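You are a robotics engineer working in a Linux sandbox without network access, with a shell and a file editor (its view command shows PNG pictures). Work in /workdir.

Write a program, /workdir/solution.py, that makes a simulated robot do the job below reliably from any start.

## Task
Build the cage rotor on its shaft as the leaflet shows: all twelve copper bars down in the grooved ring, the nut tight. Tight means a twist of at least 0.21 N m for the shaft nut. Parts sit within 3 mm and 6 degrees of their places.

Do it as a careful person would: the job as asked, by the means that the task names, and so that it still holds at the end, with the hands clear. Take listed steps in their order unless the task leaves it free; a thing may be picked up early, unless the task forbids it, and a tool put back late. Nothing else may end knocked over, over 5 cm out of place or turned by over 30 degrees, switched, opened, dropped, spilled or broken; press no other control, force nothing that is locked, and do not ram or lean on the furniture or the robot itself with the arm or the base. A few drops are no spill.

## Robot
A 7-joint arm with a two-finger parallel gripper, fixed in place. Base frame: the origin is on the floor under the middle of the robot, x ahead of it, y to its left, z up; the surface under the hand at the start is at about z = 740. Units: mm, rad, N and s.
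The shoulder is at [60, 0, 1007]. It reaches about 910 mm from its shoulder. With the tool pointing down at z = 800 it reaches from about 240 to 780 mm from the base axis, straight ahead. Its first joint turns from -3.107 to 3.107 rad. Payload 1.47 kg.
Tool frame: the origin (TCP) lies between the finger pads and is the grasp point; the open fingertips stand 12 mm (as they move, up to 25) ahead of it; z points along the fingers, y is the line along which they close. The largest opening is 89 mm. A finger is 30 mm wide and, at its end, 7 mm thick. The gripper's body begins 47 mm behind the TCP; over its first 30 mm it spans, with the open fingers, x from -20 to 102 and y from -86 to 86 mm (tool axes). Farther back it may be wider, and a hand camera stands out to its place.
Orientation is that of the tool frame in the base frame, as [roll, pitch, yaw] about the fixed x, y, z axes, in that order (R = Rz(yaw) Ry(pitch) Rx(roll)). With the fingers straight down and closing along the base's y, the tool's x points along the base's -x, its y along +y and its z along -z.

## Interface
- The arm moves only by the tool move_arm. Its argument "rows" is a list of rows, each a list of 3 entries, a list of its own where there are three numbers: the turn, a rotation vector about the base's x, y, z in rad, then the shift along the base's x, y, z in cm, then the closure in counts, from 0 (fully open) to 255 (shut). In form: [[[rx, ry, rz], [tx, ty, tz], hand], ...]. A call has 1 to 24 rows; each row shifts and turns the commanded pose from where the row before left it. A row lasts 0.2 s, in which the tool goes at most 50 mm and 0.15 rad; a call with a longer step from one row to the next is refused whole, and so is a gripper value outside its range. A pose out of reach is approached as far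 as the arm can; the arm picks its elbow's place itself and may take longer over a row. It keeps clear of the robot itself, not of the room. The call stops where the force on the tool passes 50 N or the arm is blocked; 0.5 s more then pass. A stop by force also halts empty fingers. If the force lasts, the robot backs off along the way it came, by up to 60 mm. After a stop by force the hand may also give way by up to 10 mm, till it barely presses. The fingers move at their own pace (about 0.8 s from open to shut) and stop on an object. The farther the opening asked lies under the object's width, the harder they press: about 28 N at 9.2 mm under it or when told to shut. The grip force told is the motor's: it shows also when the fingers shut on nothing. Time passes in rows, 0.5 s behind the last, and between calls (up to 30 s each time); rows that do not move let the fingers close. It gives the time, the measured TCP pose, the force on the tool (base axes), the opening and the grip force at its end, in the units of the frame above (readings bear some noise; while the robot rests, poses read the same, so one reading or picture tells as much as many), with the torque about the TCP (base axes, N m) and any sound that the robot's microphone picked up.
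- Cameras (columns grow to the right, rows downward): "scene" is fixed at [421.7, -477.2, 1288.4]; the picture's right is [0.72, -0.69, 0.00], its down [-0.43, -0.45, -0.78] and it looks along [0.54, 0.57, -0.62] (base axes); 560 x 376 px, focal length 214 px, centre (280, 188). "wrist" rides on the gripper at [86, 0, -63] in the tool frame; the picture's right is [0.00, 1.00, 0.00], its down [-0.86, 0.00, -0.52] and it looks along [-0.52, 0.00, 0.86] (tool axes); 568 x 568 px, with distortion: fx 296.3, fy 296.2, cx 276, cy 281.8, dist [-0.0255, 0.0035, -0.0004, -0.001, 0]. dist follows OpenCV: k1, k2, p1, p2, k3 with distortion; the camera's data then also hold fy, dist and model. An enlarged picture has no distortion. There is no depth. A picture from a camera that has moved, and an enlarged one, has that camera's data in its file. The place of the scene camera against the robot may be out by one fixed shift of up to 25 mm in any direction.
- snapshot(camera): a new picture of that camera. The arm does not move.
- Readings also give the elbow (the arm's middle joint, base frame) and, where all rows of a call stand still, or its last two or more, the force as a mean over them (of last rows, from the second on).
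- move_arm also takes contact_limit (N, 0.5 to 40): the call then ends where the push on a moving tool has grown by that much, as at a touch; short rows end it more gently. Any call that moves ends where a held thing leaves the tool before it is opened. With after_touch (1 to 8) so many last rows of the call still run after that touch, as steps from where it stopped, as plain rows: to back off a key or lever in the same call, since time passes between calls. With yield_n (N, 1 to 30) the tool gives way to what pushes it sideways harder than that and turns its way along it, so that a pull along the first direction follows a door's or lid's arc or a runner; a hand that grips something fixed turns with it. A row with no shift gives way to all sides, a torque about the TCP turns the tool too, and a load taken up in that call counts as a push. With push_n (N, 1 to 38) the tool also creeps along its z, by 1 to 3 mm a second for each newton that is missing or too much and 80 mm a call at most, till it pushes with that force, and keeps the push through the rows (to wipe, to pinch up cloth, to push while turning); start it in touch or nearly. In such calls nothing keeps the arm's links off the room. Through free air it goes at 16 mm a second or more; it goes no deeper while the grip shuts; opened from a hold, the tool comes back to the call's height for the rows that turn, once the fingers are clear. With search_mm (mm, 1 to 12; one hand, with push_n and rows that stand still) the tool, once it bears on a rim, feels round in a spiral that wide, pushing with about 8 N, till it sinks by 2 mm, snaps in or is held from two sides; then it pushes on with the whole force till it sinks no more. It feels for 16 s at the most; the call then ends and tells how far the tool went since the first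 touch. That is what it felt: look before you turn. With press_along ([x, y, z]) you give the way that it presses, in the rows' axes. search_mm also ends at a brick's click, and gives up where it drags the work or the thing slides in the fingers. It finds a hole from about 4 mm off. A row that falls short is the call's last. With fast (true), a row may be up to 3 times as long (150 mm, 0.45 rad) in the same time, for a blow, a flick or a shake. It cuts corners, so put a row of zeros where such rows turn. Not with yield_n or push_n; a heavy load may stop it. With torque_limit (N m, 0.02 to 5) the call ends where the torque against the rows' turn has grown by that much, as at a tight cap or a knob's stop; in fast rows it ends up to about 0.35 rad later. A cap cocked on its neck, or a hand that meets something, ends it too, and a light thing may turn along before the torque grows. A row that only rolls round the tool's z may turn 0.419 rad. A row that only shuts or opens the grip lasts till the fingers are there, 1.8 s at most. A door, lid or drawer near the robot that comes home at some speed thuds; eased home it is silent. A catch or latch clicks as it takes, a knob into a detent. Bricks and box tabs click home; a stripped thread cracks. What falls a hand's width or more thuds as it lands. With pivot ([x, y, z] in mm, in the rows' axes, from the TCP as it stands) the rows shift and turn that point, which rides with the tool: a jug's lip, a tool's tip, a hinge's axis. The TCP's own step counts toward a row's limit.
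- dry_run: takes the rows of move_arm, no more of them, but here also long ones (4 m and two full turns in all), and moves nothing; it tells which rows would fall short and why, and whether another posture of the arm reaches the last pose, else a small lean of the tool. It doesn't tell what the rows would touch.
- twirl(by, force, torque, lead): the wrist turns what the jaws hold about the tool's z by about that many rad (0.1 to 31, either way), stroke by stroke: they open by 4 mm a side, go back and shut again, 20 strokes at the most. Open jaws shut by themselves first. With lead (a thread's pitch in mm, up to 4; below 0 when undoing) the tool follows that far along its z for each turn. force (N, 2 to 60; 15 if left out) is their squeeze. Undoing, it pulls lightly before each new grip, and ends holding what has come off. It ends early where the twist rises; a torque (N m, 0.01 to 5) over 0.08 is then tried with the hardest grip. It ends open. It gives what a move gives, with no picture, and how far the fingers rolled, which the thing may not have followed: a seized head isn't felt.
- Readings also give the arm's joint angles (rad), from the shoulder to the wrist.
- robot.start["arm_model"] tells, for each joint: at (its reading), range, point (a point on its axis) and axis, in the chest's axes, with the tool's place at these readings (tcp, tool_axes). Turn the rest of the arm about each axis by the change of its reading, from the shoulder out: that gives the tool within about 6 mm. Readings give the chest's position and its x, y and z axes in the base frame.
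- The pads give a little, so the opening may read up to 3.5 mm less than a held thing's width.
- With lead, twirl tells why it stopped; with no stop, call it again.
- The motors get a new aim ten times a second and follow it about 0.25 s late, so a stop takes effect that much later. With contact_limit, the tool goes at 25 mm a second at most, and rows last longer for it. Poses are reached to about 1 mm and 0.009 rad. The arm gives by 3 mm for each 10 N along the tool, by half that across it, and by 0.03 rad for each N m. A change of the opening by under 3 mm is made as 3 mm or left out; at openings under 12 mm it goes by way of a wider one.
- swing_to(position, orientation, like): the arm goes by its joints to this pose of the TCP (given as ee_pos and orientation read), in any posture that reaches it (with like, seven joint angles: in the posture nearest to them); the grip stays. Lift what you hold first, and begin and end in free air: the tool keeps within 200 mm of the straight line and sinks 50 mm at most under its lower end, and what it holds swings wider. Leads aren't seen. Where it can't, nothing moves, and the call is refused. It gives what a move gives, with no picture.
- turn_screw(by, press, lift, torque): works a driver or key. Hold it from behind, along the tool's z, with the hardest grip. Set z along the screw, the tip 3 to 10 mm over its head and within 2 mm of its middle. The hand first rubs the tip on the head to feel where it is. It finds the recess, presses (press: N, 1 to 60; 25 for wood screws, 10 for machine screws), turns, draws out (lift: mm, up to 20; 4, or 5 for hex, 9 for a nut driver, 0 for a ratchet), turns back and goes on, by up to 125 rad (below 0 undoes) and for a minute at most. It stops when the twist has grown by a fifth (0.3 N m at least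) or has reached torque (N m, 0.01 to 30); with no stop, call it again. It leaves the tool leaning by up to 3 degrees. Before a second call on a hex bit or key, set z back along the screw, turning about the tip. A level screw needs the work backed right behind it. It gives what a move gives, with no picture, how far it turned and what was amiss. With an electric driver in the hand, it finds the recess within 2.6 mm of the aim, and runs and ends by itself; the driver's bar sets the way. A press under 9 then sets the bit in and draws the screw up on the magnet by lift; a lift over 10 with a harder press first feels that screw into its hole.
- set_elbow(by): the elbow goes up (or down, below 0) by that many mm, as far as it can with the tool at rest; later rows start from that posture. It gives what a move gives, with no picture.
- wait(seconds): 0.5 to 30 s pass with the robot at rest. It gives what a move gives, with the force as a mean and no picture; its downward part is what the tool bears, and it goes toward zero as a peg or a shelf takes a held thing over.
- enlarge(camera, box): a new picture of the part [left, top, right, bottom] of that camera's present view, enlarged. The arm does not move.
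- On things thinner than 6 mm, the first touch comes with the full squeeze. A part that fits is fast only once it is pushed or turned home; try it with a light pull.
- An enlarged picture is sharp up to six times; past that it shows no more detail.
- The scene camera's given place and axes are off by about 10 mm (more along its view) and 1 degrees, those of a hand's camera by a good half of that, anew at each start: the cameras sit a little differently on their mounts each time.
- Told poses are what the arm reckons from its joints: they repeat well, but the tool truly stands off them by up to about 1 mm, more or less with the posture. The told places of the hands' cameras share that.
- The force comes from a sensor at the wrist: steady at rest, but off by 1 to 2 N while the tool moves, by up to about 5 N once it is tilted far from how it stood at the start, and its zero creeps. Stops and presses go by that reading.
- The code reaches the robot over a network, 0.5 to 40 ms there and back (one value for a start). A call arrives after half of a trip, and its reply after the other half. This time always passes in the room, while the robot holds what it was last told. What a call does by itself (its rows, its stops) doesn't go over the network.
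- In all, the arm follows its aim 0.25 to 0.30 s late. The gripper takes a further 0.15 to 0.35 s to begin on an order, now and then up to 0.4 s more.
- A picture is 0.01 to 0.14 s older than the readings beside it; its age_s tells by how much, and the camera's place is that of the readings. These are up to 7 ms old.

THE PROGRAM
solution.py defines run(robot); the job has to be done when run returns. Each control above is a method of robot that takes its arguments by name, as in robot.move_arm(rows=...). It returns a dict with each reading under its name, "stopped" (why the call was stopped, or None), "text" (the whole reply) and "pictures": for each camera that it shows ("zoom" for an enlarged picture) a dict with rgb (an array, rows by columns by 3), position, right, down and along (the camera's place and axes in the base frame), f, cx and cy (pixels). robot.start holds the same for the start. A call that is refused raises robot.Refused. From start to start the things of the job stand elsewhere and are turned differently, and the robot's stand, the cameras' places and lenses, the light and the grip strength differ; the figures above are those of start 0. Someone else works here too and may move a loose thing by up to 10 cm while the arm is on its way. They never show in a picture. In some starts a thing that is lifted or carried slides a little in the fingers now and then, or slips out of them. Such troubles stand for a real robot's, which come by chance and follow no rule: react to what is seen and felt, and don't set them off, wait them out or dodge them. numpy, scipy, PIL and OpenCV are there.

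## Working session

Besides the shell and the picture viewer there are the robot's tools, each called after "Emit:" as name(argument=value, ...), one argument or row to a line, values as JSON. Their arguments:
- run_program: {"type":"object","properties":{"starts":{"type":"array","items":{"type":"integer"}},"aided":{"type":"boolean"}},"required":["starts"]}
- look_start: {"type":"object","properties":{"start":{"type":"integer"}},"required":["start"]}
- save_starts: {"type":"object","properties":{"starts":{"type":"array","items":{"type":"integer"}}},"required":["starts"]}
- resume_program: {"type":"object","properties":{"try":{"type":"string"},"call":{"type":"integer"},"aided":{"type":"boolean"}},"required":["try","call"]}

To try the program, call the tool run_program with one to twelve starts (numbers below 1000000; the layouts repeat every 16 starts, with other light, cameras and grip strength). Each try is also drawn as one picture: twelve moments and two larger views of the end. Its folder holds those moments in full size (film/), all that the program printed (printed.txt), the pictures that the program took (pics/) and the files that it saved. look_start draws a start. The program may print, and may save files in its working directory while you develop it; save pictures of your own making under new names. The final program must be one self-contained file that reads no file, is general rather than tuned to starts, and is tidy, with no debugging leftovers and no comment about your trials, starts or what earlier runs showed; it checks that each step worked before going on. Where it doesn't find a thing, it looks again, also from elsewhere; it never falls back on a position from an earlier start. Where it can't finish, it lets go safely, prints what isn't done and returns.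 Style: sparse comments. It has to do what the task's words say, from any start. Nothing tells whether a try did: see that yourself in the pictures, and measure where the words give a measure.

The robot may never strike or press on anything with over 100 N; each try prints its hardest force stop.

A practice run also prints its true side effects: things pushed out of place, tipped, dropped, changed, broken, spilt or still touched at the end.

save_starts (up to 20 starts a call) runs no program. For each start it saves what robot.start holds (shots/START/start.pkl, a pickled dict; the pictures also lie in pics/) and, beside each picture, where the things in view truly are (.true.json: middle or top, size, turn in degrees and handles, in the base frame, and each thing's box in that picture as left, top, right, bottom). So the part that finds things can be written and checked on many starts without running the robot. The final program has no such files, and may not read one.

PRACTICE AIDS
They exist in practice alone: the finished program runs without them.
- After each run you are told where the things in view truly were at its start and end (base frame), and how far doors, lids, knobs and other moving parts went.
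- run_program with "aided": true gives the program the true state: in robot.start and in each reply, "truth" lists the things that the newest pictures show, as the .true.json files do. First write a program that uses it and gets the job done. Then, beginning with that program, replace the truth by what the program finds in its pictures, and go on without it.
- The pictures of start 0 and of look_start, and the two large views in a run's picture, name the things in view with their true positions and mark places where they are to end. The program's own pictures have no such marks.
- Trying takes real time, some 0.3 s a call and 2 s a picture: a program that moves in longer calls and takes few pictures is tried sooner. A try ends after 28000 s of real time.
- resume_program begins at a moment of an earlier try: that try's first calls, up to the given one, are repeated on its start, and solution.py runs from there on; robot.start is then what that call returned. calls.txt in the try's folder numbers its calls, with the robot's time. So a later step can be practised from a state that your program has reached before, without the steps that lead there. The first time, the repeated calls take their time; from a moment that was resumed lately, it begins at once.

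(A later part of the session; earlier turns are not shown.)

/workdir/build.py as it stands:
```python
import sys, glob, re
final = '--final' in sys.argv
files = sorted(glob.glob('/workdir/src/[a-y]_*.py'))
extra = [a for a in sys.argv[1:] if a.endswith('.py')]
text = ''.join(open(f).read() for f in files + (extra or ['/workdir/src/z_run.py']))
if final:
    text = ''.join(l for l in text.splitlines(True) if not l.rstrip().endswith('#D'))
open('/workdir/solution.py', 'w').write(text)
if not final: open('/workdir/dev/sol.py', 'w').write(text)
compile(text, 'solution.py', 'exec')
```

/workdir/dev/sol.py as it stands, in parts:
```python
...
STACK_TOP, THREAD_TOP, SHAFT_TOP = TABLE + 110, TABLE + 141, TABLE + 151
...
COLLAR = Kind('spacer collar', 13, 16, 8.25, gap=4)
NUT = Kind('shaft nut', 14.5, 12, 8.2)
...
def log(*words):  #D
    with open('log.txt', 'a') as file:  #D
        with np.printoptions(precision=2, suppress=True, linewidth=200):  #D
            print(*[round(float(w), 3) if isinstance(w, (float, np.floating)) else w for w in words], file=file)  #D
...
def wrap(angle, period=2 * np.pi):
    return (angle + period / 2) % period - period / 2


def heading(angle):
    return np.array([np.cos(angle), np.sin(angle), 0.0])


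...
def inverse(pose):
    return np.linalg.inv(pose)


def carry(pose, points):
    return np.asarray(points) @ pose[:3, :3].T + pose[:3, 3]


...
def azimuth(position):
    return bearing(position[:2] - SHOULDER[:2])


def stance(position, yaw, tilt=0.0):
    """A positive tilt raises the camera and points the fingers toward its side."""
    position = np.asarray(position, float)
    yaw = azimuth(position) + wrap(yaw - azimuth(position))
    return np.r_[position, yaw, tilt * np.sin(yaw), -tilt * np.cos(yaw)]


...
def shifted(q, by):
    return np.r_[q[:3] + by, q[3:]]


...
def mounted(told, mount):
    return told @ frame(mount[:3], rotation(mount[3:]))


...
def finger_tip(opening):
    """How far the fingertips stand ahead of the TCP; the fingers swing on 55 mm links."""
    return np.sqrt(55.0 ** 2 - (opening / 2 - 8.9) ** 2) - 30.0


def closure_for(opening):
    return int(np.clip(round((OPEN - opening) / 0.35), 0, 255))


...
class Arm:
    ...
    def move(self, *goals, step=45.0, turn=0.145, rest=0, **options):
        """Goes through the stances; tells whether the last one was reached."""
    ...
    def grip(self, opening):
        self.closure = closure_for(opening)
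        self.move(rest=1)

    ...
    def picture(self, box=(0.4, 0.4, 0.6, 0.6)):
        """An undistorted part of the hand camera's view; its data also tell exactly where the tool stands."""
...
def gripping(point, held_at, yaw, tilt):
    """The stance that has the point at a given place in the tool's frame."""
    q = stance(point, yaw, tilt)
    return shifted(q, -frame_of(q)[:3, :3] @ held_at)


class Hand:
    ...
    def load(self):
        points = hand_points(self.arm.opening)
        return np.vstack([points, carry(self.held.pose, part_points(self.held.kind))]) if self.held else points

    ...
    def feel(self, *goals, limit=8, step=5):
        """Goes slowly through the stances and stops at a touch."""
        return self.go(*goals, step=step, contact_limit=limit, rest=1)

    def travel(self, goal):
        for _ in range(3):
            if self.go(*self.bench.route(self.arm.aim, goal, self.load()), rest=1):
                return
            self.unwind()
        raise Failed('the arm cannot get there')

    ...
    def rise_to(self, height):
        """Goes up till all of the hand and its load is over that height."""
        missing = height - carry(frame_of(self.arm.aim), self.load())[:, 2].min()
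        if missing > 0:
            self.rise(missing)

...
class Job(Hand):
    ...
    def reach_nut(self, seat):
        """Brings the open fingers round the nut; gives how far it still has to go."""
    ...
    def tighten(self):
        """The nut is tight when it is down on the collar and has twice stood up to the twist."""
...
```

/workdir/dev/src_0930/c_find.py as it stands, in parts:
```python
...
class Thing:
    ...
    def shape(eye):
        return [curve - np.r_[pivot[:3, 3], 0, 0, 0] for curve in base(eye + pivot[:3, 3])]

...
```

```bash
cd /workdir; cat runs/013_start0/printed.txt | tail -40; tail -42 runs/013_start0/log.txt | cut -c1-330
```

```text
DROPPED shaft nut at [ 611. -221.  770.] from [ 6.1011e+02 -2.2018e+02  8.5503e+02 -3.8000e-01 -0.0000e+00 -0.0000e+00]; looking again
the shaft nut is not in the hand; looking again
Traceback (most recent call last):
  File "solution.py", line 1948, in run
    (bars if rng.integers(2) else rings)(job, rng)
    ~~~~~~~~~~~~~~~~~~~~~~~~~~~~~~~~~~~~^^^^^^^^^^
  File "solution.py", line 1872, in rings
    job.take(kind, count)
    ~~~~~~~~^^^^^^^^^^^^^
  File "solution.py", line 1407, in take
    self.find(kind, count)
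    ~~~~~~~~~^^^^^^^^^^^^^
  File "solution.py", line 1276, in find
    self.hunt(kind, count, views)
    ~~~~~~~~~^^^^^^^^^^^^^^^^^^^^
  File "solution.py", line 1261, in hunt
    sights = [self.sight(place, aside) for aside in ((-90, 130, 240), (60, 0, 260), (-90, -130, 240))]
              ~~~~~~~~~~^^^^^^^^^^^^^^
  File "solution.py", line 1248, in sight
    self.travel(q)
    ~~~~~~~~~~~^^^
  File "solution.py", line 1154, in travel
    self.unwind()
    ~~~~~~~~~~~^^
  File "solution.py", line 1162, in unwind
    self.arm.home()
    ~~~~~~~~~~~~~^^
  File "solution.py", line 913, in home
    self.settle(self.robot.swing_to(position=HOME[:3].tolist(), orientation=angles.tolist(), like=HOME_JOINTS))
                ~~~~~~~~~~~~~~~~~~~^^^^^^^^^^^^^^^^^^^^^^^^^^^^^^^^^^^^^^^^^^^^^^^^^^^^^^^^^^^^^^^^^^^^^^^^^^^
Refused: it found no way there; nothing moved
  #905 t1937 mv [ 489.59 -430.47  947.34   -0.79    0.02    0.02] err [-0.49 -0.03  0.06] J [-0.9  0.5  0.1  1.4 -0.1  1.3  0. ] F [-0.6  1.1 -0.6] op 28.8 25.0
  #906 pic drift [ 0.13 -0.37  0.04 -0.33  0.34 -0.44]
  #907 t1939 mv [ 354.22 -416.09  901.39   -0.89   -0.06   -0.7 ] err [-0.92  0.99 -0.79] J [-1.3  0.1  0.2  2.3  1.1  0.7 -1.1] F [-0.6  1.4  0.1] op 28.8 25.2
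  #908 pic drift [-0.07  0.71 -0.49  0.27 -0.13  0.34]
fallen shaft nut [ 510.71 -448.56  754.61] [0.74 0.61 0.29] edges 0.345 colour 0.716
  #909 t1950 mv [ 234.5  -244.02 1100.     -0.95   -0.5    -0.36] err [-0.7   0.52 -0.6 ] J [-1.5 -1.2  0.3  2.7  0.5  1.1 -0.5] F [-0.6  1.2 -0.3] op 28.8 25.6
  #910 pic drift [ 0.13  0.02 -0.29  0.24 -0.12 -0.34]
  #911 pic drift [ 0.01 -0.01 -0.    0.01 -0.   -0.01]
  #912 pic drift [ 0.01 -0.   -0.    0.   -0.   -0.01]
  #913 t1952 mv [ 333.93 -122.33 1100.     -0.42   -0.25   -0.57] err [-1.33  1.03 -1.  ] J [-1.3 -1.3  0.4  2.6  0.8  1.3 -0.7] F [-0.6  1.2 -0.1] op 28.8 25.1
  #914 pic drift [-0.33  0.48 -0.69 -0.25 -0.46  0.22]
  #915 pic drift [-0.02 -0.    0.   -0.02 -0.02  0.02]
  #916 pic drift [ 0.   -0.02  0.2  -0.   -0.03  0.  ]
  #917 t1954 mv [ 358.19   32.93 1100.      0.11    0.07   -0.62] err [-0.79  0.17  0.1 ] J [-1.2 -1.5  0.5  2.6  1.   1.7 -0.9] F [-0.6  1.1  0. ] op 28.8 25.9
  #918 pic drift [0.31 0.02 0.34 0.31 0.12 0.12]
  #919 pic drift [ 0.01 -0.09  0.1  -0.02 -0.01 -0.01]
  #920 pic drift [ 0.    0.01 -0.   -0.01 -0.01 -0.01]
rack [ 631.82 -296.21  770.  ] {0, 1, 2, 3, 4, 6, 7, 8, 9, 10, 11} loose [('groov', [663.2, 48.1], 1.0), ('drill', [487.2, -291.3], 1.0), ('lamin', [522.5, 55.8], 0.97), ('lamin', [701.2, 234.9], 0.96), ('lamin', [851.5, 274.6], 0.94), ('lamin', [837.6, -75.5], 0.94)]
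hunt shaft nut [[493.0, -718.0], [514.0, -451.0], [541.0, -61.0], [908.0, -1.0], [806.0, 133.0], [331.0, -153.0], [372.0, -47.0], [510.0, -452.0], [901.0, 73.0], [329.0, 375.0], [362.0, 44.0], [353.0, 119.0], [368.0, -27.0], [896.0, 124.0], [473.0, -362.0], [362.0, 43.0], [367.0, -27.0]]
  #921 t1978 mv [ 497.15 -559.09  901.34   -0.93   -0.7     0.11] err [-1.95 -1.01 -1.04] J [-3.1 -1.4  1.7  1.5  1.1  0.9 -0.3] F [-0.1  1.1 -0.8] op 28.8 24.9
  #922 pic drift [-1.08 -1.48 -0.92 -0.4   0.63 -0.46]
  #923 t1979 mv [ 447.09 -641.95  937.74   -1.03   -0.24   -0.15] err [ 46.51  80.15 -35.14] J [-3.1 -1.4  1.6  1.5  1.2  0.9 -0.4] F [ 0.   1.  -0.9] op 28.8 25.2 out of reach, approached as far as the arm can: row 1 (row 1: joint 1 at its end (1 is at the shoulder); short by 17.0 mm and 0.08
UNWIND [-3.058, -1.429, 1.607, 1.471, 1.157, 0.913, -0.351]
  #924 t1979 mv [ 493.6  -561.8   996.42   -0.94   -0.68    0.1 ] err [  1.3    0.3  -73.82] J [-3.1 -1.4  1.6  1.5  1.2  1.  -0.4] F [-0.1  1.3 -0.7] op 28.8 25.2 out of reach, approached as far as the arm can: row 1 (row 1: joint 1 at its end (1 is at the shoulder); short by 11.0 mm and 0.0 
  #925 t1983 mv [ 430.    0. 1100.    0.    0.    0.] err [-0.3 -0.4  1.1] J [-1.7 -1.1  0.9  1.9  0.8  1.9 -0.8] F [ 0.   0.9 -0.9] op 28.8 25.7
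  #926 home [-0.003, -0.358, 0.003, 2.018, 0.0, 1.482, 0.002]
  #927 t1989 mv [ 447.09 -641.95  937.74   -1.03   -0.24   -0.15] err [-0.59 -0.25  0.06] J [-0.8  0.9 -0.4  0.9  0.4  1.1 -0.2] F [-0.1  1.  -0.4] op 28.8 25.2
  #928 pic drift [ 0.17 -0.67  0.04  0.41 -0.32 -0.55]
  #929 t1991 mv [ 350.43 -647.55  901.39   -1.13   -0.22   -0.67] err [-1.03  0.15  0.51] J [-1.2  0.7 -0.1  1.5  1.   0.8 -0.8] F [-0.7  1.1  0.2] op 28.8 25.2
  #930 pic drift [-0.5  -0.48  0.45  0.04  0.12  0.01]
fallen shaft nut [ 556.22 -713.75  753.65] [ 0.   -1.    0.03] edges 0.66 colour 0.3
  #931 t2004 mv [ 479.64 -295.76  901.34   -0.68   -0.7    -0.06] err [-0.74  0.76 -0.74] J [ 1.   0.5 -1.5  2.4 -0.3  0.4  0.6] F [-0.1  1.  -0.5] op 28.8 25.7
  #932 pic drift [ 0.09  0.25 -0.29 -0.18  0.1   0.32]
  #933 t2006 mv [ 494.39 -431.08  947.34   -0.78    0.02    0.02] err [-0.89  0.48 -0.14] J [-0.3  0.6 -0.7  1.4  0.4  1.3 -0.2] F [-0.3  0.7 -0.6] op 28.8 25.2
  #934 pic drift [-0.21 -0.03 -0.1   0.    0.04 -0.36]
  #935 t2008 mv [ 358.95 -417.36  901.39   -0.88   -0.05   -0.7 ] err [-0.35  0.76  0.21] J [-0.4  0.1 -0.7  2.3  1.1  0.7 -1.1] F [-0.7  1.3  0.3] op 28.8 25.1
  #936 pic drift [ 0.44  0.25  0.41 -0.38 -0.26  0.37]
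fallen shaft nut [ 511.03 -448.56  754.51] [0.77 0.6  0.24] edges 0.353 colour 0.71
  #937 t2020 mv [419.77  40.85 901.34  -0.03  -0.52  -0.47] err [-11.57 -82.55   0.16] J [ 2.1  1.9 -1.7  2.9  1.5  1.2 -0.6] F [-0.3  1.5  0. ] op 28.8 24.8 out of reach, approached as far as the arm can: row 10 (row 10: the arm would meet the robot's body; short by 41.0 mm and 0.105 ra
UNWIND [2.091, 1.861, -1.738, 2.876, 1.536, 1.218, -0.597]
  #938 t2022 mv [408.2  -41.7  995.12  -0.18  -0.44  -0.52] err [-0.2   0.2  -0.02] J [ 2.   1.7 -2.1  2.7  1.2  1.2 -0.6] F [-0.2  1.4 -0.1] op 28.8 24.8
  #939 t2024 mv [ 430.    0. 1100.    0.   -0.    0.] err [-0.1 -0.1  0.2] J [ 1.6  0.9 -2.2  2.   0.7  1.8 -0.7] F [ 0.   1.2 -0.6] op 28.8 25.0
```

```bash
cd /workdir; grep M0 runs/013_start*/log.txt; ls runs/013_start1 | grep -v state_ ; ls runs/013_start1 | grep state_ | tr '\n' ' '; tail -75 runs/013_start1/calls.txt | head -40 | cut -c1-200; python3 - <<'E'
import json,glob
for f in sorted(glob.glob('shots/0/pics/*.true.json')+glob.glob('shots/0/*.true.json'))[:2]:
    d=json.load(open(f)); print(f, [ (t.get('name')) for t in (d if isinstance(d,list) else d.get('things',d))])
    print(json.dumps(d)[:600])
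E
cat dev/resume.py
```

```text
runs/013_start1/log.txt:M0 [0.07, -0.04, -0.01]
runs/013_start6/log.txt:M0 [0.05, -0.08, -0.03]
calls.txt
film
film.png
log.txt
pics
printed.txt
solution.py
state_0.pkl state_103.pkl state_123.pkl state_139.pkl state_183.pkl state_200.pkl state_246.pkl state_25.pkl state_262.pkl state_347.pkl state_364.pkl state_401.pkl state_421.pkl state_465.pkl state_481.pkl state_49.pkl state_622.pkl state_638.pkl state_67.pkl state_670.pkl state_686.pkl state_85.pkl 687 1141.7 s move_arm
688 1141.8 s enlarge
689 1142.9 s move_arm
690 1142.9 s enlarge
691 1146.4 s move_arm
692 1146.4 s enlarge
693 1147.5 s move_arm
694 1213.5 s twirl
695 1214.5 s move_arm
696 1219.9 s move_arm
697 1219.9 s enlarge
698 1222.4 s move_arm
699 1222.4 s enlarge
700 1223.5 s move_arm
701 1296.1 s twirl
702 1297.1 s move_arm
703 1301.5 s move_arm
704 1301.5 s enlarge
705 1304.2 s move_arm
706 1304.3 s enlarge
707 1305.3 s move_arm
708 1318.1 s twirl
709 1319.0 s move_arm
710 1320.2 s move_arm
711 1320.3 s enlarge
712 1323.0 s move_arm
713 1323.0 s enlarge
714 1324.0 s move_arm
715 1325.2 s move_arm
716 1326.0 s move_arm
717 1326.8 s move_arm
718 1327.6 s move_arm
719 1328.3 s move_arm
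720 1329.1 s move_arm
721 1330.7 s move_arm
722 1331.5 s move_arm
723 1332.2 s move_arm
724 1333.0 s move_arm
725 1333.8 s move_arm
726 1334.6 s move_arm
shots/0/pics/000_scene.true.json ['grooved end ring', 'lamination pack', 'lamination pack', 'lamination pack', 'lamination pack', 'copper bar', 'copper bar', 'copper bar', 'copper bar', 'copper bar', 'copper bar', 'copper bar', 'copper bar', 'copper bar', 'copper bar', 'copper bar']
{"time_s": 0.0, "things": [{"name": "grooved end ring", "centre": [659.0, 48.0, 745.0], "size": [58.0, 58.0, 10.0], "yaw": -156.0, "tilt": 0, "foot_top_z": [740.0, 750.0], "box": [220, 207, 237, 221]}, {"name": "lamination pack", "centre": [847.0, 275.0, 747.0], "size": [58.0, 58.0, 14.0], "yaw": -41.0, "tilt": 0, "foot_top_z": [740.0, 754.0], "box": [230, 164, 243, 173]}, {"name": "lamination pack", "centre": [567.0, 151.0, 747.0], "size": [58.0, 58.0, 14.0], "yaw": -30.0, "tilt": 0, "foot_top_z": [740.0, 754.0], "box": [181, 205, 199, 219]}, {"name": "lamination pack", "centre": [698.0, 235.
shots/0/pics/000_wrist.true.json ['grooved end ring', 'lamination pack', 'lamination pack', 'lamination pack', 'lamination pack', 'copper bar', 'copper bar', 'copper bar', 'copper bar', 'copper bar', 'copper bar', 'copper bar', 'copper bar', 'copper bar', 'copper bar', 'copper bar']
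{"time_s": 0.0, "things": [{"name": "grooved end ring", "centre": [659.0, 48.0, 745.0], "size": [58.0, 58.0, 10.0], "yaw": -156.0, "tilt": 0, "foot_top_z": [740.0, 750.0], "box": [336, 301, 366, 327]}, {"name": "lamination pack", "centre": [847.0, 275.0, 747.0], "size": [58.0, 58.0, 14.0], "yaw": -41.0, "tilt": 0, "foot_top_z": [740.0, 754.0], "box": [431, 366, 450, 384]}, {"name": "lamination pack", "centre": [567.0, 151.0, 747.0], "size": [58.0, 58.0, 14.0], "yaw": -30.0, "tilt": 0, "foot_top_z": [740.0, 754.0], "box": [395, 259, 429, 289]}, {"name": "lamination pack", "centre": [698.0, 235.
# resume.py RUN CALL [body.py] : builds solution.py that goes on from that checkpoint
import sys, base64, subprocess
run, call = sys.argv[1:3]
blob = base64.b64encode(open(f'/workdir/runs/{run}/state_{call}.pkl','rb').read()).decode()
body = open(sys.argv[3]).read() if len(sys.argv) > 3 else "def body(job):\n    job.build()\n"
open('/workdir/dev/_r.py','w').write(f'''
{body}

def run(robot):
    import pickle, base64
    def back(v):
        if isinstance(v, tuple) and v and isinstance(v[0], str) and v[0] == 'KIND':
            return next(k for k in (GROOVED, PACK, BAR, DRILLED, COLLAR, NUT) if k.name == v[1])
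        if isinstance(v, tuple) and v and isinstance(v[0], str) and v[0] == 'OBJ':
            o = object.__new__(globals()[v[1]]); o.__dict__.update({{k: back(x) for k, x in v[2].items()}}); return o
        if isinstance(v, list): return [back(x) for x in v]
        if isinstance(v, dict): return {{k: back(x) for k, x in v.items()}}
        return v
    job = object.__new__(Job)
    job.__dict__.update(back(pickle.loads(base64.b64decode("{blob}"))))
    job.robot = job.arm.robot = robot
    job.arm.reply = robot.start
    if 'ee_pos' not in robot.start: job.arm.reply = robot.wait(seconds=0.5); job.arm.calls += 1
    job.bench.__dict__.setdefault('refuted', [])
    for t in job.bench.loose: t.__dict__.setdefault('fallen', False)
    body(job)
''')
subprocess.run(['python3','/workdir/build.py','/workdir/dev/_r.py'])
```

```bash
cd /workdir; cat > dev/n1.py <<'E'
def nut_truth(job, word):
    shaft = job.bench.shaft
    rows, columns = job.arm.lens['rgb'].shape[:2]
    cam = mounted(job.arm.tool @ job.arm.camera, job.arm.mount)
    p = carry(inverse(cam), shaft + 876 * Z)
    u, v = p[:2] / p[2] * job.arm.lens['f'] + [job.arm.lens['cx'], job.arm.lens['cy']]
    r = job.robot.enlarge(camera='wrist', box=[int(u - 45), int(v - 45), int(u + 45), int(v + 45)])
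    job.arm.calls += 1
    t = r.get('truth')
    things = t if isinstance(t, list) else (t or {}).get('things', t)
    log('TRUTH', word, job.arm.calls, [x for x in things if 'nut' in x['name']] or [x['name'][:6] for x in things])

def body(job):
    seat = STACK_TOP + COLLAR.height
    plain = job.twirl
    def twirl(*a):
        r = plain(*a); log(job.arm.reply['text']); nut_truth(job, 'twirl'); return r
    job.twirl = twirl
    job.tighten()
    for T in (0.15, 0.21, 0.25, 0.3, 0.35, 0.4):
        job.reach_nut(seat)
        nut_truth(job, 'before')
        job.arm.grip(0)
        y0 = job.arm.reply['orientation'][2]
        job.arm.move(job.arm.aim + [0, 0, 0, -0.24, 0, 0], turn=0.0101, torque_limit=T)
        log('LIMIT', T, job.arm.reply['stopped'], wrap(job.arm.reply['orientation'][2] - y0), job.arm.reply['moment'])
        job.arm.grip(40)
        nut_truth(job, 'after')
        job.rise_to(SHAFT_TOP + 18)
    for T in (0.35, 0.45, 0.6, 0.9):
        job.reach_nut(seat)
        nut_truth(job, 'before')
        job.twirl(6, T)
        job.rise_to(SHAFT_TOP + 18)
    job.reach_nut(seat)
    nut_truth(job, 'end')
    job.rise_to(SHAFT_TOP + 18)
E
python3 dev/resume.py 013_start1 686 dev/n1.py
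```

```text
(no output)
```

Emit:
resume_program(
  try="013_start1",
  call=686,
  aided=true,
)

```text
start 1: the program ran to its end; ended at 1569 s after 135 calls; force stops 0; side effects: none; picture: runs/014_start1/film.png
truly, at the start (base frame, mm): grooved end ring middle [720.0, -151.0, 745.0], turned -46.0 degrees; lamination pack middle [637.0, 152.0, 747.0], turned -76.0 degrees; lamination pack middle [639.0, -32.0, 747.0], turned 33.0 degrees; lamination pack middle [503.0, -26.0, 747.0], turned -84.0 degrees; lamination pack middle [729.0, 243.0, 747.0], turned 98.0 degrees; copper bar middle [597.0, -255.0, 783.0], turned -122.0 degrees; copper bar middle [580.0, -282.0, 783.0], turned -122.0 degrees; copper bar middle [563.0, -309.0, 783.0], turned -122.0 degrees; copper bar middle [546.0, -336.0, 783.0], turned -122.0 degrees; copper bar middle [634.0, -278.0, 783.0], turned -122.0 degrees; copper bar middle [617.0, -305.0, 783.0], turned -122.0 degrees; copper bar middle [600.0, -332.0, 783.0], turned -122.0 degrees; copper bar middle [583.0, -360.0, 783.0], turned -122.0 degrees; drilled end ring middle [507.0, 106.0, 745.0], turned 164.0 degrees; spacer collar middle [677.0, -484.0, 748.0], turned -172.0 degrees; shaft nut middle [696.0, -236.0, 746.0], turned -70.0 degrees
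truly, at the end (base frame, mm): grooved end ring middle [625.0, -130.0, 789.0], turned -86.0 degrees; lamination pack middle [625.0, -130.0, 829.0], turned -92.0 degrees; lamination pack middle [625.0, -130.0, 815.0], turned -92.0 degrees; lamination pack middle [625.0, -130.0, 801.0], turned -92.0 degrees; lamination pack middle [625.0, -130.0, 843.0], turned -92.0 degrees; copper bar middle [636.0, -150.0, 825.0], turned -114.0 degrees; copper bar middle [613.0, -150.0, 825.0], turned -133.0 degrees; copper bar middle [605.0, -141.0, 825.0], turned -76.0 degrees; copper bar middle [625.0, -153.0, 825.0], turned -53.0 degrees; copper bar middle [644.0, -142.0, 825.0], turned -103.0 degrees; copper bar middle [645.0, -120.0, 825.0], turned -128.0 degrees; copper bar middle [648.0, -131.0, 825.0], turned -93.0 degrees; copper bar middle [614.0, -110.0, 825.0], turned 157.0 degrees; copper bar middle [637.0, -111.0, 825.0], turned -132.0 degrees; copper bar middle [625.0, -108.0, 825.0], turned -124.0 degrees; drilled end ring middle [625.0, -130.0, 855.0], turned 148.0 degrees
```

```bash
cd /workdir; grep -vE "^  #[0-9]+ (t[0-9]+ mv|pic)|^(time|ee_pos|orientation|force|joint|elbow|chest|opening|finger_force)" runs/014_start1/log.txt | cut -c1-330
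```

```text
on shaft shaft nut 0.948 [ 0.96 -1.03 10.69] 0.36
  #694 twirl 24 1212.4 [ 625.1  -130.6   897.2    -3.54    0.01   -0.01] 19.024 None : 7
mean force: [-0.25, -0.74, 0.89]
moment: [0.12, -0.02, -0.01]
fingers rolled: 19.024
strokes: 7
TRUTH twirl 695 ['groove', 'lamina', 'lamina', 'lamina', 'lamina', 'copper', 'copper', 'copper', 'copper', 'copper', 'copper', 'copper', 'copper', 'copper', 'drille', 'spacer']
on shaft shaft nut 0.974 [ 1.09 -1.    6.26] 0.0
  #702 twirl 24 1295.3 [ 625.4  -130.1   892.9    -2.77    0.     -0.01] 18.378 the twist at the wrist rose to the torque asked for : 8
stopped: the twist at the wrist rose to the torque asked for
mean force: [-0.41, -0.55, 0.7]
moment: [0.09, -0.05, -0.01]
fingers rolled: 18.378
strokes: 8
stopped: the twist at the wrist rose to the torque asked for
TRUTH twirl 703 ['groove', 'lamina', 'lamina', 'lamina', 'lamina', 'copper', 'copper', 'copper', 'copper', 'copper', 'copper', 'copper', 'copper', 'copper', 'drille', 'spacer']
on shaft shaft nut 0.974 [ 1.37 -1.1   2.37] 0.0
  #710 twirl 15.931 1317.1 [ 625.   -130.2   894.1    -0.34   -0.     -0.  ] 0.122 the twist at the wrist rose to the torque asked for : 2
stopped: the twist at the wrist rose to the torque asked for
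mean force: [-0.13, -0.61, 0.68]
moment: [0.09, -0.03, 0.0]
fingers rolled: 0.122
strokes: 2
stopped: the twist at the wrist rose to the torque asked for
TRUTH twirl 711 ['groove', 'lamina', 'lamina', 'lamina', 'lamina', 'copper', 'copper', 'copper', 'copper', 'copper', 'copper', 'copper', 'copper', 'copper', 'drille', 'spacer']
on shaft shaft nut 0.918 [ 1.17 -0.94  1.99] 0.0
TRUTH before 718 ['groove', 'lamina', 'lamina', 'lamina', 'lamina', 'copper', 'copper', 'copper', 'copper', 'copper', 'copper', 'copper', 'copper', 'copper', 'drille', 'spacer']
LIMIT 0.15 stopped in row 8: the torque grew by the amount asked; the commanded pose is now the measured one -0.068 [0.08, 0.02, -0.12]
TRUTH after 722 ['groove', 'lamina', 'lamina', 'lamina', 'lamina', 'copper', 'copper', 'copper', 'copper', 'copper', 'copper', 'copper', 'copper', 'copper', 'drille', 'spacer']
on shaft shaft nut 0.939 [ 1.17 -1.12  2.35] 0.0
TRUTH before 729 ['groove', 'lamina', 'lamina', 'lamina', 'lamina', 'copper', 'copper', 'copper', 'copper', 'copper', 'copper', 'copper', 'copper', 'copper', 'drille', 'spacer']
LIMIT 0.21 stopped in row 13: the torque grew by the amount asked; the commanded pose is now the measured one -0.115 [0.22, -0.03, -0.07]
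TRUTH after 733 ['groove', 'lamina', 'lamina', 'lamina', 'lamina', 'copper', 'copper', 'copper', 'copper', 'copper', 'copper', 'copper', 'copper', 'copper', 'drille', 'spacer']
on shaft shaft nut 0.972 [ 1.25 -0.99  2.05] 0.0
TRUTH before 740 [{'name': 'shaft nut', 'centre': [625.0, -130.0, 872.0], 'size': [29.0, 29.0, 12.0], 'yaw': -74.0, 'tilt': 0, 'foot_top_z': [866.0, 878.0]}]
LIMIT 0.25 stopped in row 19: the torque grew by the amount asked; the commanded pose is now the measured one -0.169 [0.01, -0.04, 0.01]
TRUTH after 744 ['groove', 'lamina', 'lamina', 'lamina', 'lamina', 'copper', 'copper', 'copper', 'copper', 'copper', 'copper', 'copper', 'copper', 'copper', 'drille', 'spacer']
on shaft shaft nut 0.904 [ 1.15 -0.86  1.94] 0.0
TRUTH before 751 ['groove', 'lamina', 'lamina', 'lamina', 'lamina', 'copper', 'copper', 'copper', 'copper', 'copper', 'copper', 'copper', 'copper', 'copper', 'drille', 'spacer']
LIMIT 0.3 stopped in row 23: the torque grew by the amount asked; the commanded pose is now the measured one -0.215 [0.11, -0.04, -0.06]
TRUTH after 755 ['groove', 'lamina', 'lamina', 'lamina', 'lamina', 'copper', 'copper', 'copper', 'copper', 'copper', 'copper', 'copper', 'copper', 'copper', 'drille', 'spacer']
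on shaft shaft nut 0.963 [ 1.22 -1.08  2.21] 0.0
TRUTH before 762 ['groove', 'lamina', 'lamina', 'lamina', 'lamina', 'copper', 'copper', 'copper', 'copper', 'copper', 'copper', 'copper', 'copper', 'copper', 'drille', 'spacer']
LIMIT 0.35 None -0.231 [0.03, -0.02, 0.25]
TRUTH after 766 ['groove', 'lamina', 'lamina', 'lamina', 'lamina', 'copper', 'copper', 'copper', 'copper', 'copper', 'copper', 'copper', 'copper', 'copper', 'drille', 'spacer']
on shaft shaft nut 0.918 [ 1.21 -0.99  2.49] 0.0
TRUTH before 773 ['groove', 'lamina', 'lamina', 'lamina', 'lamina', 'copper', 'copper', 'copper', 'copper', 'copper', 'copper', 'copper', 'copper', 'copper', 'drille', 'spacer']
LIMIT 0.4 None -0.234 [-0.1, 0.07, 0.24]
TRUTH after 777 ['groove', 'lamina', 'lamina', 'lamina', 'lamina', 'copper', 'copper', 'copper', 'copper', 'copper', 'copper', 'copper', 'copper', 'copper', 'drille', 'spacer']
on shaft shaft nut 0.935 [ 1.06 -0.74  2.08] 0.0
TRUTH before 784 ['groove', 'lamina', 'lamina', 'lamina', 'lamina', 'copper', 'copper', 'copper', 'copper', 'copper', 'copper', 'copper', 'copper', 'copper', 'drille', 'spacer']
  #785 twirl 6 1444.1 [ 624.4  -130.1   892.9    -3.53   -0.     -0.  ] 6.004 None : 5
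mean force: [-0.14, -0.26, 0.67]
moment: [0.04, 0.03, -0.01]
fingers rolled: 6.004
strokes: 5
TRUTH twirl 786 ['groove', 'lamina', 'lamina', 'lamina', 'lamina', 'copper', 'copper', 'copper', 'copper', 'copper', 'copper', 'copper', 'copper', 'copper', 'drille', 'spacer']
on shaft shaft nut 0.934 [ 1.02 -1.04  1.93] 0.0
TRUTH before 793 ['groove', 'lamina', 'lamina', 'lamina', 'lamina', 'copper', 'copper', 'copper', 'copper', 'copper', 'copper', 'copper', 'copper', 'copper', 'drille', 'spacer']
  #794 twirl 6 1487.4 [ 624.6  -130.5   892.7    -3.09    0.01    0.  ] 6.004 None : 4
mean force: [0.02, -0.36, 0.43]
moment: [0.07, 0.03, 0.0]
fingers rolled: 6.004
strokes: 4
TRUTH twirl 795 ['groove', 'lamina', 'lamina', 'lamina', 'lamina', 'copper', 'copper', 'copper', 'copper', 'copper', 'copper', 'copper', 'copper', 'copper', 'drille', 'spacer']
on shaft shaft nut 0.949 [ 1.35 -1.01  2.02] 0.0
TRUTH before 802 ['groove', 'lamina', 'lamina', 'lamina', 'lamina', 'copper', 'copper', 'copper', 'copper', 'copper', 'copper', 'copper', 'copper', 'copper', 'drille', 'spacer']
  #803 twirl 6 1528.6 [ 624.7  -130.3   892.5    -3.09    0.     -0.  ] 6.004 None : 5
mean force: [-0.17, -0.41, 0.44]
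moment: [0.06, 0.01, 0.0]
fingers rolled: 6.004
strokes: 5
TRUTH twirl 804 ['groove', 'lamina', 'lamina', 'lamina', 'lamina', 'copper', 'copper', 'copper', 'copper', 'copper', 'copper', 'copper', 'copper', 'copper', 'drille', 'spacer']
on shaft shaft nut 0.963 [ 1.37 -0.97  2.1 ] 0.0
TRUTH before 811 ['groove', 'lamina', 'lamina', 'lamina', 'lamina', 'copper', 'copper', 'copper', 'copper', 'copper', 'copper', 'copper', 'copper', 'copper', 'drille', 'spacer']
  #812 twirl 6 1558.3 [ 624.3  -130.8   893.4    -3.09   -0.     -0.  ] 6.004 None : 3
mean force: [0.16, -0.02, 0.23]
moment: [0.1, 0.01, 0.0]
fingers rolled: 6.004
strokes: 3
TRUTH twirl 813 ['groove', 'lamina', 'lamina', 'lamina', 'lamina', 'copper', 'copper', 'copper', 'copper', 'copper', 'copper', 'copper', 'copper', 'copper', 'drille', 'spacer']
on shaft shaft nut 0.922 [ 1.11 -0.98  1.8 ] 0.0
TRUTH end 820 ['groove', 'lamina', 'lamina', 'lamina', 'lamina', 'copper', 'copper', 'copper', 'copper', 'copper', 'copper', 'copper', 'copper', 'copper', 'drille', 'spacer']
```

```bash
cd /workdir; ls runs/014_start1/pics | head -80 | tr '\n' ' '; cat dev/m.py; cat dev/s.py
```

```text
741_zoom.json 741_zoom.png 743_zoom.json 743_zoom.png 745_zoom.json 745_zoom.png 747_zoom.json 747_zoom.png 751_zoom.json 751_zoom.png 754_zoom.json 754_zoom.png 756_zoom.json 756_zoom.png 760_zoom.json 760_zoom.png 763_zoom.json 763_zoom.png 765_zoom.json 765_zoom.png 768_zoom.json 768_zoom.png 771_zoom.json 771_zoom.png 773_zoom.json 773_zoom.png 775_zoom.json 775_zoom.png 779_zoom.json 779_zoom.png 782_zoom.json 782_zoom.png 784_zoom.json 784_zoom.png 786_zoom.json 786_zoom.png 790_zoom.json 790_zoom.png 793_zoom.json 793_zoom.png 795_zoom.json 795_zoom.png 797_zoom.json 797_zoom.png 801_zoom.json 801_zoom.png 804_zoom.json 804_zoom.png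 807_zoom.json 807_zoom.png 809_zoom.json 809_zoom.png 813_zoom.json 813_zoom.png 816_zoom.json 816_zoom.png 818_zoom.json 818_zoom.png 820_zoom.json 820_zoom.png 824_zoom.json 824_zoom.png 827_zoom.json 827_zoom.png 829_zoom.json 829_zoom.png 831_zoom.json 831_zoom.png 835_zoom.json 835_zoom.png 838_zoom.json 838_zoom.png 840_zoom.json 840_zoom.png 842_zoom.json 842_zoom.png 845_zoom.json 845_zoom.png 848_zoom.json 848_zoom.png import sys, cv2, numpy as np, glob
# montage: m.py out cols size files...
out, cols, size = sys.argv[1], int(sys.argv[2]), int(sys.argv[3])
ims=[]
for f in sys.argv[4:]:
    x=cv2.imread(f); s=size/max(x.shape[:2]); x=cv2.resize(x,None,fx=s,fy=s,interpolation=cv2.INTER_AREA if s<1 else cv2.INTER_CUBIC)
    y=np.zeros((size,size,3),np.uint8); y[:x.shape[0],:x.shape[1]]=x[:size,:size]
    cv2.putText(y,f.split('/')[-1][:-4],(3,14),0,0.5,(0,255,255),1); ims.append(y)
while len(ims)%cols: ims.append(np.zeros_like(ims[0]))
cv2.imwrite(out,np.vstack([np.hstack(ims[i:i+cols]) for i in range(0,len(ims),cols)]))
from off import *
import pickle,re
def state(run):
    f=sorted(glob.glob(f'/workdir/runs/{run}/state_*.pkl'),key=lambda f:int(f[:-4].split('_')[-1]))[1]
    st=pickle.load(open(f,'rb')); return st['arm'][2]['camera'],st['arm'][2]['mount'],st['bench'][2]['fixture'][:3,3]*[1,1,0],st['holes']
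def view(run,n):
    cam,m,_,_=state(run); v=View(pic(bycall(run)[n]),m); v.tool=v.told@inverse(cam); return v
if __name__=='__main__':
  for run,grip,aside in (('008_start0',14,5),('010_start1',19,7),('010_start2',19,7)):
    L=open(f'/workdir/runs/{run}/log.txt').read().split('\n')
    ns=[int(re.search(r'#(\d+)',L[i-1]).group(1)) for i,l in enumerate(L) if l.startswith(('bar in hand','in hand copper'))]
    held=frame([-aside,0,finger_tip(6)-grip+37],np.diag([1.,-1,-1]))
    for n in ns[::1 if run=='010_start1' else 3]:
        v=view(run,n); t=time.time(); s=fit_held(v,BAR,held); c=inverse(v.tool)@s.pose
        print(run,n,round(s.score,2),carry(c,37*Z)-carry(held,37*Z),carry(c,-37*Z)-carry(held,-37*Z),round(time.time()-t,1))
  run='010_start11'; v=view(run,42); shaft=state(run)[2]
  t=time.time(); s=fit_on_shaft(v,GROOVED,upright(shaft+789*Z),107); print(s.score,s.place,np.degrees(tilt_of(s.pose)),time.time()-t)
  run='008_start0'; shaft,holes=state(run)[2:]
  for n,kind,seat in ((41,GROOVED,784),(59,PACK,794),(131,PACK,836),(334,DRILLED,850),(361,COLLAR,850),(41,PACK,794),(59,PACK,808),(104,PACK,836),(317,DRILLED,850),(334,COLLAR,850),(361,NUT,875)):
    v=view(run,n); w=upright(shaft+(seat+kind.height/2)*Z,holes); out=[]
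    for reach in (3,SHAFT_TOP-seat):
        t=time.time(); s=fit_on_shaft(v,kind,w,reach); out+=[round(s.score,2),s.place-w[:3,3],round(time.time()-t,1)]
    print(n,kind.name,*out)
```

```bash
cd /workdir/runs/014_start1/pics; python3 /workdir/dev/m.py /tmp/a.png 3 480 763_zoom.png 765_zoom.png 768_zoom.png 773_zoom.png 775_zoom.png 779_zoom.png
```

```text
(no output)
```

View /tmp/a.png

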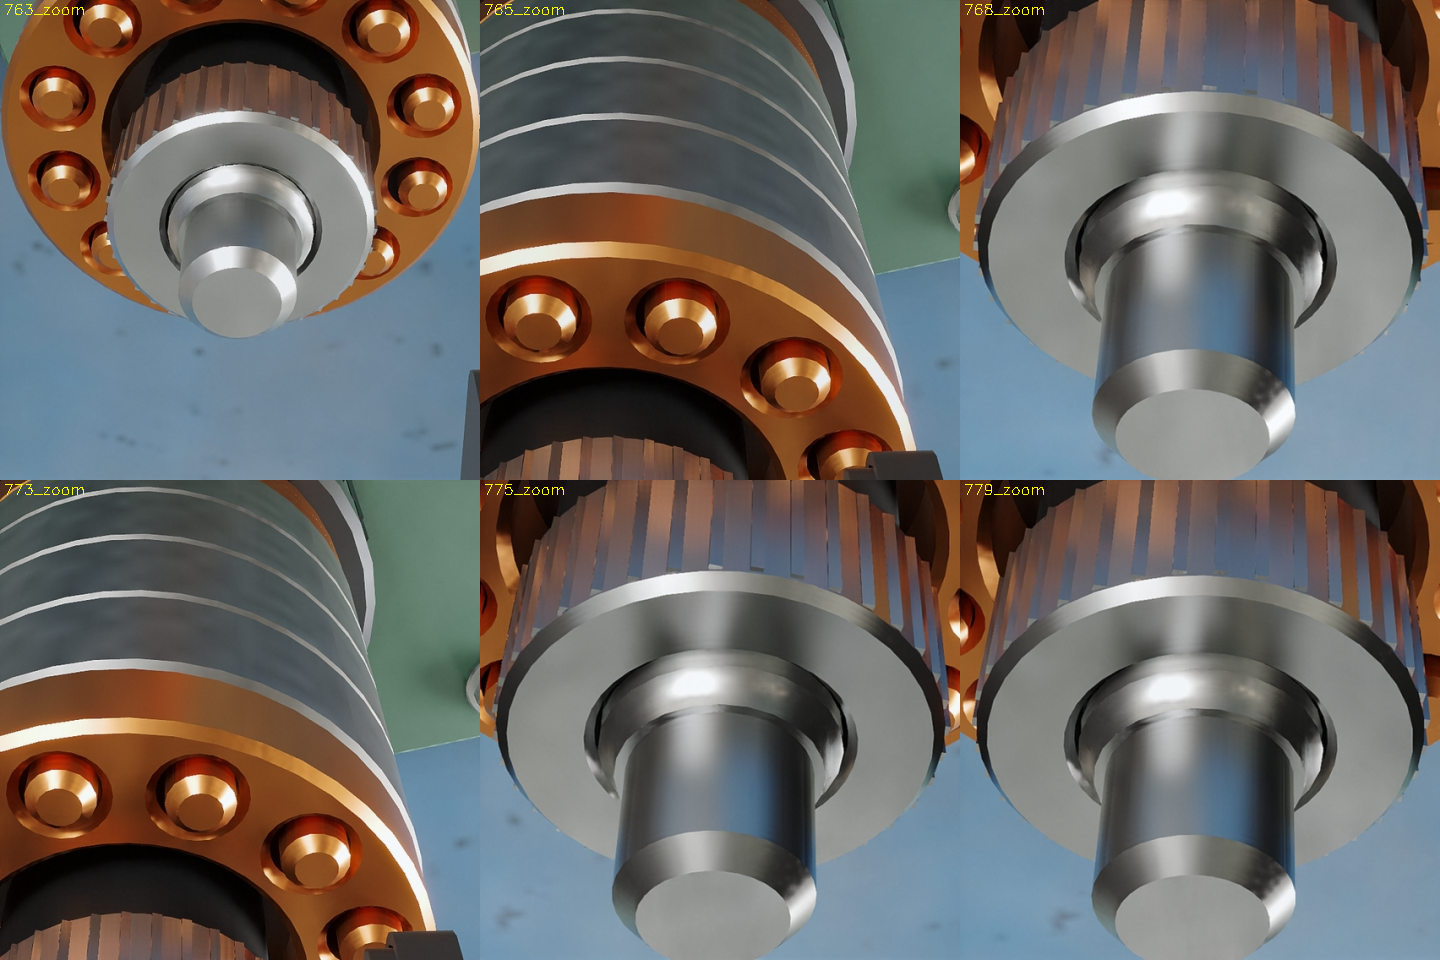

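```bash
cd /workdir; cat > dev/n1.py <<'E'
def listed(job, r):
    job.arm.calls += 1
    t = r.get('truth')
    things = t if isinstance(t, list) else (t or {}).get('things', t)
    return [x['yaw'] for x in things if 'nut' in x['name']]

def nut_truth(job, word):
    shaft = job.bench.shaft
    found = listed(job, job.robot.snapshot(camera='scene'))
    how = 'scene'
    job.rise_to(SHAFT_TOP + 18)
    for tilt in (-0.85, -1.0):
        if not found:
            how = tilt
            yaw = azimuth(shaft) + 1.9
            q = gripping(shaft + 955 * Z + 85 * heading(yaw), job.arm.camera[:3, 3], yaw, tilt)
            job.travel(q)
            found = listed(job, job.robot.snapshot(camera='wrist'))
    log('TRUTH', word, job.arm.calls, how, found)

def body(job):
    seat = STACK_TOP + COLLAR.height
    shaft = job.bench.shaft
    plain = job.twirl
    def twirl(*a):
        r = plain(*a); nut_truth(job, 'twirl'); return r
    job.twirl = twirl
    nut_truth(job, 'start')
    job.tighten()
    def slow(by, turn=0.0101, **k):
        grasp = stance(shaft + (seat + 1.5 + finger_tip(2 * NUT.radius)) * Z, azimuth(shaft))
        job.arm.closure = closure_for(39)
        job.travel(shifted(grasp, 30 * Z)); job.feel(grasp); job.arm.picture(); job.feel(grasp)
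        job.arm.grip(0)
        m0 = job.arm.reply['moment']
        y0 = job.arm.reply['orientation'][2]
        job.arm.move(job.arm.aim + [0, 0, 0, by, 0, 0], turn=turn, **k)
        m1 = job.arm.reply['moment']; stopped = job.arm.reply['stopped']
        y1 = wrap(job.arm.reply['orientation'][2] - y0)
        w = [job.robot.wait(seconds=0.5)['moment'][2] for _ in range(3)]; job.arm.calls += 3
        log('SLOW', by, k, stopped, np.degrees(y1), m0, m1, w)
        job.arm.grip(40)
        nut_truth(job, 'slow')
    for i in range(4): slow(-0.24)
    slow(-0.9, 0.04)
    job.reach_nut(seat); job.twirl(3, 0.6)
    slow(-0.9, 0.04, torque_limit=0.24)
    for i in range(6): slow(0.24)
    job.rise_to(SHAFT_TOP + 18)
E
python3 dev/resume.py 013_start1 686 dev/n1.py
```

```text
(no output)
```

Emit:
resume_program(
  try="013_start1",
  call=686,
  aided=true,
)

```text
start 1: the program ran to its end; ended at 1541 s after 184 calls; force stops 0; side effects: none; picture: runs/015_start1/film.png
truly, at the start (base frame, mm): grooved end ring middle [720.0, -151.0, 745.0], turned -46.0 degrees; lamination pack middle [637.0, 152.0, 747.0], turned -76.0 degrees; lamination pack middle [639.0, -32.0, 747.0], turned 33.0 degrees; lamination pack middle [503.0, -26.0, 747.0], turned -84.0 degrees; lamination pack middle [729.0, 243.0, 747.0], turned 98.0 degrees; copper bar middle [597.0, -255.0, 783.0], turned -122.0 degrees; copper bar middle [580.0, -282.0, 783.0], turned -122.0 degrees; copper bar middle [563.0, -309.0, 783.0], turned -122.0 degrees; copper bar middle [546.0, -336.0, 783.0], turned -122.0 degrees; copper bar middle [634.0, -278.0, 783.0], turned -122.0 degrees; copper bar middle [617.0, -305.0, 783.0], turned -122.0 degrees; copper bar middle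 [600.0, -332.0, 783.0], turned -122.0 degrees; copper bar middle [583.0, -360.0, 783.0], turned -122.0 degrees; drilled end ring middle [507.0, 106.0, 745.0], turned 164.0 degrees; spacer collar middle [677.0, -484.0, 748.0], turned -172.0 degrees; shaft nut middle [696.0, -236.0, 746.0], turned -70.0 degrees
truly, at the end (base frame, mm): grooved end ring middle [625.0, -130.0, 789.0], turned -86.0 degrees; lamination pack middle [625.0, -130.0, 829.0], turned -90.0 degrees; lamination pack middle [625.0, -130.0, 815.0], turned -90.0 degrees; lamination pack middle [625.0, -130.0, 801.0], turned -90.0 degrees; lamination pack middle [625.0, -130.0, 843.0], turned -90.0 degrees; copper bar middle [636.0, -150.0, 825.0], turned -114.0 degrees; copper bar middle [613.0, -150.0, 825.0], turned -133.0 degrees; copper bar middle [625.0, -153.0, 825.0], turned -52.0 degrees; copper bar middle [644.0, -141.0, 825.0], turned -102.0 degrees; copper bar middle [644.0, -119.0, 825.0], turned -128.0 degrees; copper bar middle [648.0, -130.0, 825.0], turned -93.0 degrees; copper bar middle [614.0, -110.0, 825.0], turned 157.0 degrees; copper bar middle [637.0, -111.0, 825.0], turned -132.0 degrees; copper bar middle [625.0, -108.0, 825.0], turned -124.0 degrees; drilled end ring middle [625.0, -130.0, 855.0], turned 150.0 degrees; spacer collar middle [625.0, -130.0, 858.0], turned -146.0 degrees
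```

```bash
cd /workdir; grep -E "TRUTH|SLOW|twirl|UNWIND" runs/015_start1/log.txt | cut -c1-250
```

```text
TRUTH start 691 -1.0 []
  #699 twirl 24 1221.8 [ 625.   -130.5   898.     -3.55    0.01   -0.01] 19.024 None : 7
TRUTH twirl 701 scene [-74.0]
  #708 twirl 24 1305.8 [ 624.8  -130.5   894.2    -2.74    0.01    0.01] 18.378 the twist at the wrist rose to the torque asked for : 8
TRUTH twirl 710 scene [-76.0]
  #716 twirl 15.184 1329.2 [ 625.   -130.1   893.6    -0.85   -0.     -0.  ] 0.524 the twist at the wrist rose to the torque asked for : 2
TRUTH twirl 718 scene [-78.0]
SLOW -0.24 {} None -13.063 [0.13, -0.01, -0.12] [0.03, -0.04, 0.28] [0.15, 0.04, 0.13]
TRUTH slow 730 scene [-79.0]
SLOW -0.24 {} None -13.178 [-0.01, -0.02, 0.05] [-0.04, 0.0, 0.22] [0.13, 0.05, 0.06]
TRUTH slow 742 scene [-80.0]
SLOW -0.24 {} None -13.235 [-0.01, -0.01, 0.09] [0.03, -0.01, 0.22] [0.17, 0.17, 0.0]
TRUTH slow 754 scene [-80.0]
SLOW -0.24 {} None -13.063 [0.21, -0.06, 0.04] [0.13, -0.02, 0.14] [0.17, 0.16, 0.05]
TRUTH slow 766 scene [-81.0]
SLOW -0.9 {} None -51.222 [0.09, -0.04, -0.05] [0.11, 0.01, 0.15] [0.05, -0.07, -0.03]
TRUTH slow 778 scene [-82.0]
  #784 twirl 3 1427.3 [ 624.7  -130.4   892.8    -3.22    0.01   -0.  ] 3.002 None : 2
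TRUTH twirl 786 scene [-83.0]
SLOW -0.9 {'torque_limit': 0.24} stopped in row 3: the torque grew by the amount asked; the commanded pose is now the measured one -1.089 [0.09, 0.0, 0.11] [0.09, 0.03, -0.2] [0.04, -0.05, -0.1]
TRUTH slow 798 scene [-83.0]
SLOW 0.24 {} None 13.407 [-0.06, 0.03, 0.09] [0.04, 0.07, -0.25] [-0.12, -0.08, -0.1]
TRUTH slow 810 scene [-81.0]
SLOW 0.24 {} None 13.121 [0.15, -0.09, 0.06] [0.03, 0.04, -0.1] [-0.11, -0.04, -0.09]
TRUTH slow 822 scene [-80.0]
SLOW 0.24 {} None 13.522 [-0.03, 0.0, 0.08] [-0.06, 0.03, -0.06] [-0.03, -0.1, -0.03]
TRUTH slow 834 scene [-79.0]
SLOW 0.24 {} None 13.579 [0.14, 0.01, 0.0] [0.04, 0.05, -0.16] [0.03, 0.03, -0.1]
TRUTH slow 846 scene [-78.0]
SLOW 0.24 {} None 13.006 [0.12, -0.03, 0.0] [0.12, 0.01, -0.07] [0.07, -0.04, -0.08]
TRUTH slow 858 scene [-77.0]
SLOW 0.24 {} None 13.694 [0.12, -0.02, -0.01] [0.06, 0.04, -0.11] [-0.01, 0.02, 0.07]
TRUTH slow 870 scene [-75.0]
```

```bash
cd /workdir
grep -E "NASTY|fallen|^hunt|grasp|LOST|FAILED|RECOV|set down|STEP" runs/013_start4/log.txt | tail -42 | cut -c1-220
```

```text
fallen copper bar [539.88 -99.49 755.3 ] [-0.43  0.9   0.04] edges 0.716 colour 0.727
=== STEP 16 after call 751
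LOST there is no way to take the copper bar
hunt copper bar [[489.0, -193.0], [490.0, -192.0], [539.0, -96.0], [489.0, -191.0], [539.0, -96.0], [491.0, -190.0], [543.0, -104.0]]
fallen copper bar [ 489.55 -192.13  742.98] [-0.93 -0.38  0.01] edges 0.75 colour 0.994
fallen copper bar [539.9  -98.89 754.38] [ 0.42 -0.91  0.01] edges 0.698 colour 0.791
LOST there is no way to take the copper bar
hunt copper bar [[534.0, -85.0], [538.0, -94.0], [539.0, -97.0], [489.0, -191.0], [539.0, -97.0], [490.0, -190.0], [490.0, -192.0], [489.0, -193.0]]
fallen copper bar [ 492.65 -190.62  743.43] [0.92 0.39 0.04] edges 0.598 colour 0.91
fallen copper bar [ 489.64 -192.07  743.21] [-0.93 -0.38  0.01] edges 0.75 colour 0.3
grasp copper bar 58.554 -1.253 [ 519.79 -179.14  769.34    0.4     0.08   -0.19] 14
grasp copper bar 58.554 -1.253 [ 519.79 -179.14  769.34    0.4     0.08   -0.19] 14
LOST something is in the way of the copper bar
hunt copper bar [[489.0, -192.0], [531.0, -72.0], [489.0, -192.0], [539.0, -94.0], [539.0, -95.0], [490.0, -191.0], [540.0, -98.0], [490.0, -190.0], [542.0, -103.0]]
fallen copper bar [ 489.52 -192.05  743.04] [-0.92 -0.38  0.01] edges 0.751 colour 0.991
fallen copper bar [540.55 -99.68 753.29] [ 0.42 -0.91  0.01] edges 0.693 colour 0.787
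LOST there is no way to take the copper bar
hunt copper bar [[489.0, -191.0], [539.0, -96.0], [490.0, -191.0], [489.0, -193.0], [488.0, -193.0]]
fallen copper bar [ 489.13 -191.95  742.92] [-0.92 -0.39  0.02] edges 0.745 colour 0.992
fallen copper bar [539.91 -99.18 754.8 ] [-0.42  0.91  0.01] edges 0.698 colour 0.755
LOST there is no way to take the copper bar
hunt copper bar [[543.0, -104.0], [539.0, -95.0], [539.0, -96.0], [490.0, -190.0], [540.0, -98.0], [490.0, -191.0], [489.0, -193.0], [489.0, -192.0]]
fallen copper bar [ 489.38 -191.83  743.27] [-0.93 -0.38  0.01] edges 0.705 colour 0.966
fallen copper bar [ 489.51 -191.92  742.57] [-0.92 -0.39  0.02] edges 0.751 colour 0.299
LOST there is no way to take the copper bar
hunt copper bar [[490.0, -192.0], [490.0, -192.0], [537.0, -92.0], [490.0, -190.0], [540.0, -98.0], [490.0, -190.0], [539.0, -95.0]]
fallen copper bar [ 489.4  -191.87  743.17] [-0.92 -0.39  0.03] edges 0.75 colour 0.987
fallen copper bar [539.39 -98.12 755.58] [-0.43  0.9   0.01] edges 0.7 colour 0.774
LOST there is no way to take the copper bar
hunt copper bar [[537.0, -92.0], [537.0, -93.0], [490.0, -191.0], [540.0, -97.0], [489.0, -190.0], [489.0, -193.0], [490.0, -192.0]]
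fallen copper bar [ 489.6  -191.75  742.55] [-0.93 -0.37  0.01] edges 0.652 colour 0.981
fallen copper bar [ 489.33 -192.12  743.03] [-0.92 -0.38  0.01] edges 0.753 colour 0.299
LOST there is no way to take the copper bar
hunt copper bar [[489.0, -193.0], [489.0, -192.0], [539.0, -96.0], [490.0, -190.0], [540.0, -98.0], [490.0, -190.0], [536.0, -90.0]]
fallen copper bar [ 489.69 -191.89  743.48] [-0.92 -0.38  0.01] edges 0.752 colour 0.989
fallen copper bar [539.64 -98.52 755.42] [-0.43  0.9   0.02] edges 0.7 colour 0.77
LOST there is no way to take the copper bar
hunt copper bar [[488.0, -194.0], [489.0, -193.0], [537.0, -93.0], [538.0, -95.0], [490.0, -190.0], [539.0, -97.0], [489.0, -190.0], [535.0, -87.0]]
fallen copper bar [ 489.59 -191.75  742.82] [-0.92 -0.38  0.02] edges 0.751 colour 0.996
fallen copper bar [539.62 -98.42 754.77] [ 0.43 -0.9   0.  ] edges 0.707 colour 0.776
LOST there is no way to take the copper bar
FAILED bar 11 a bar could not be put in
```

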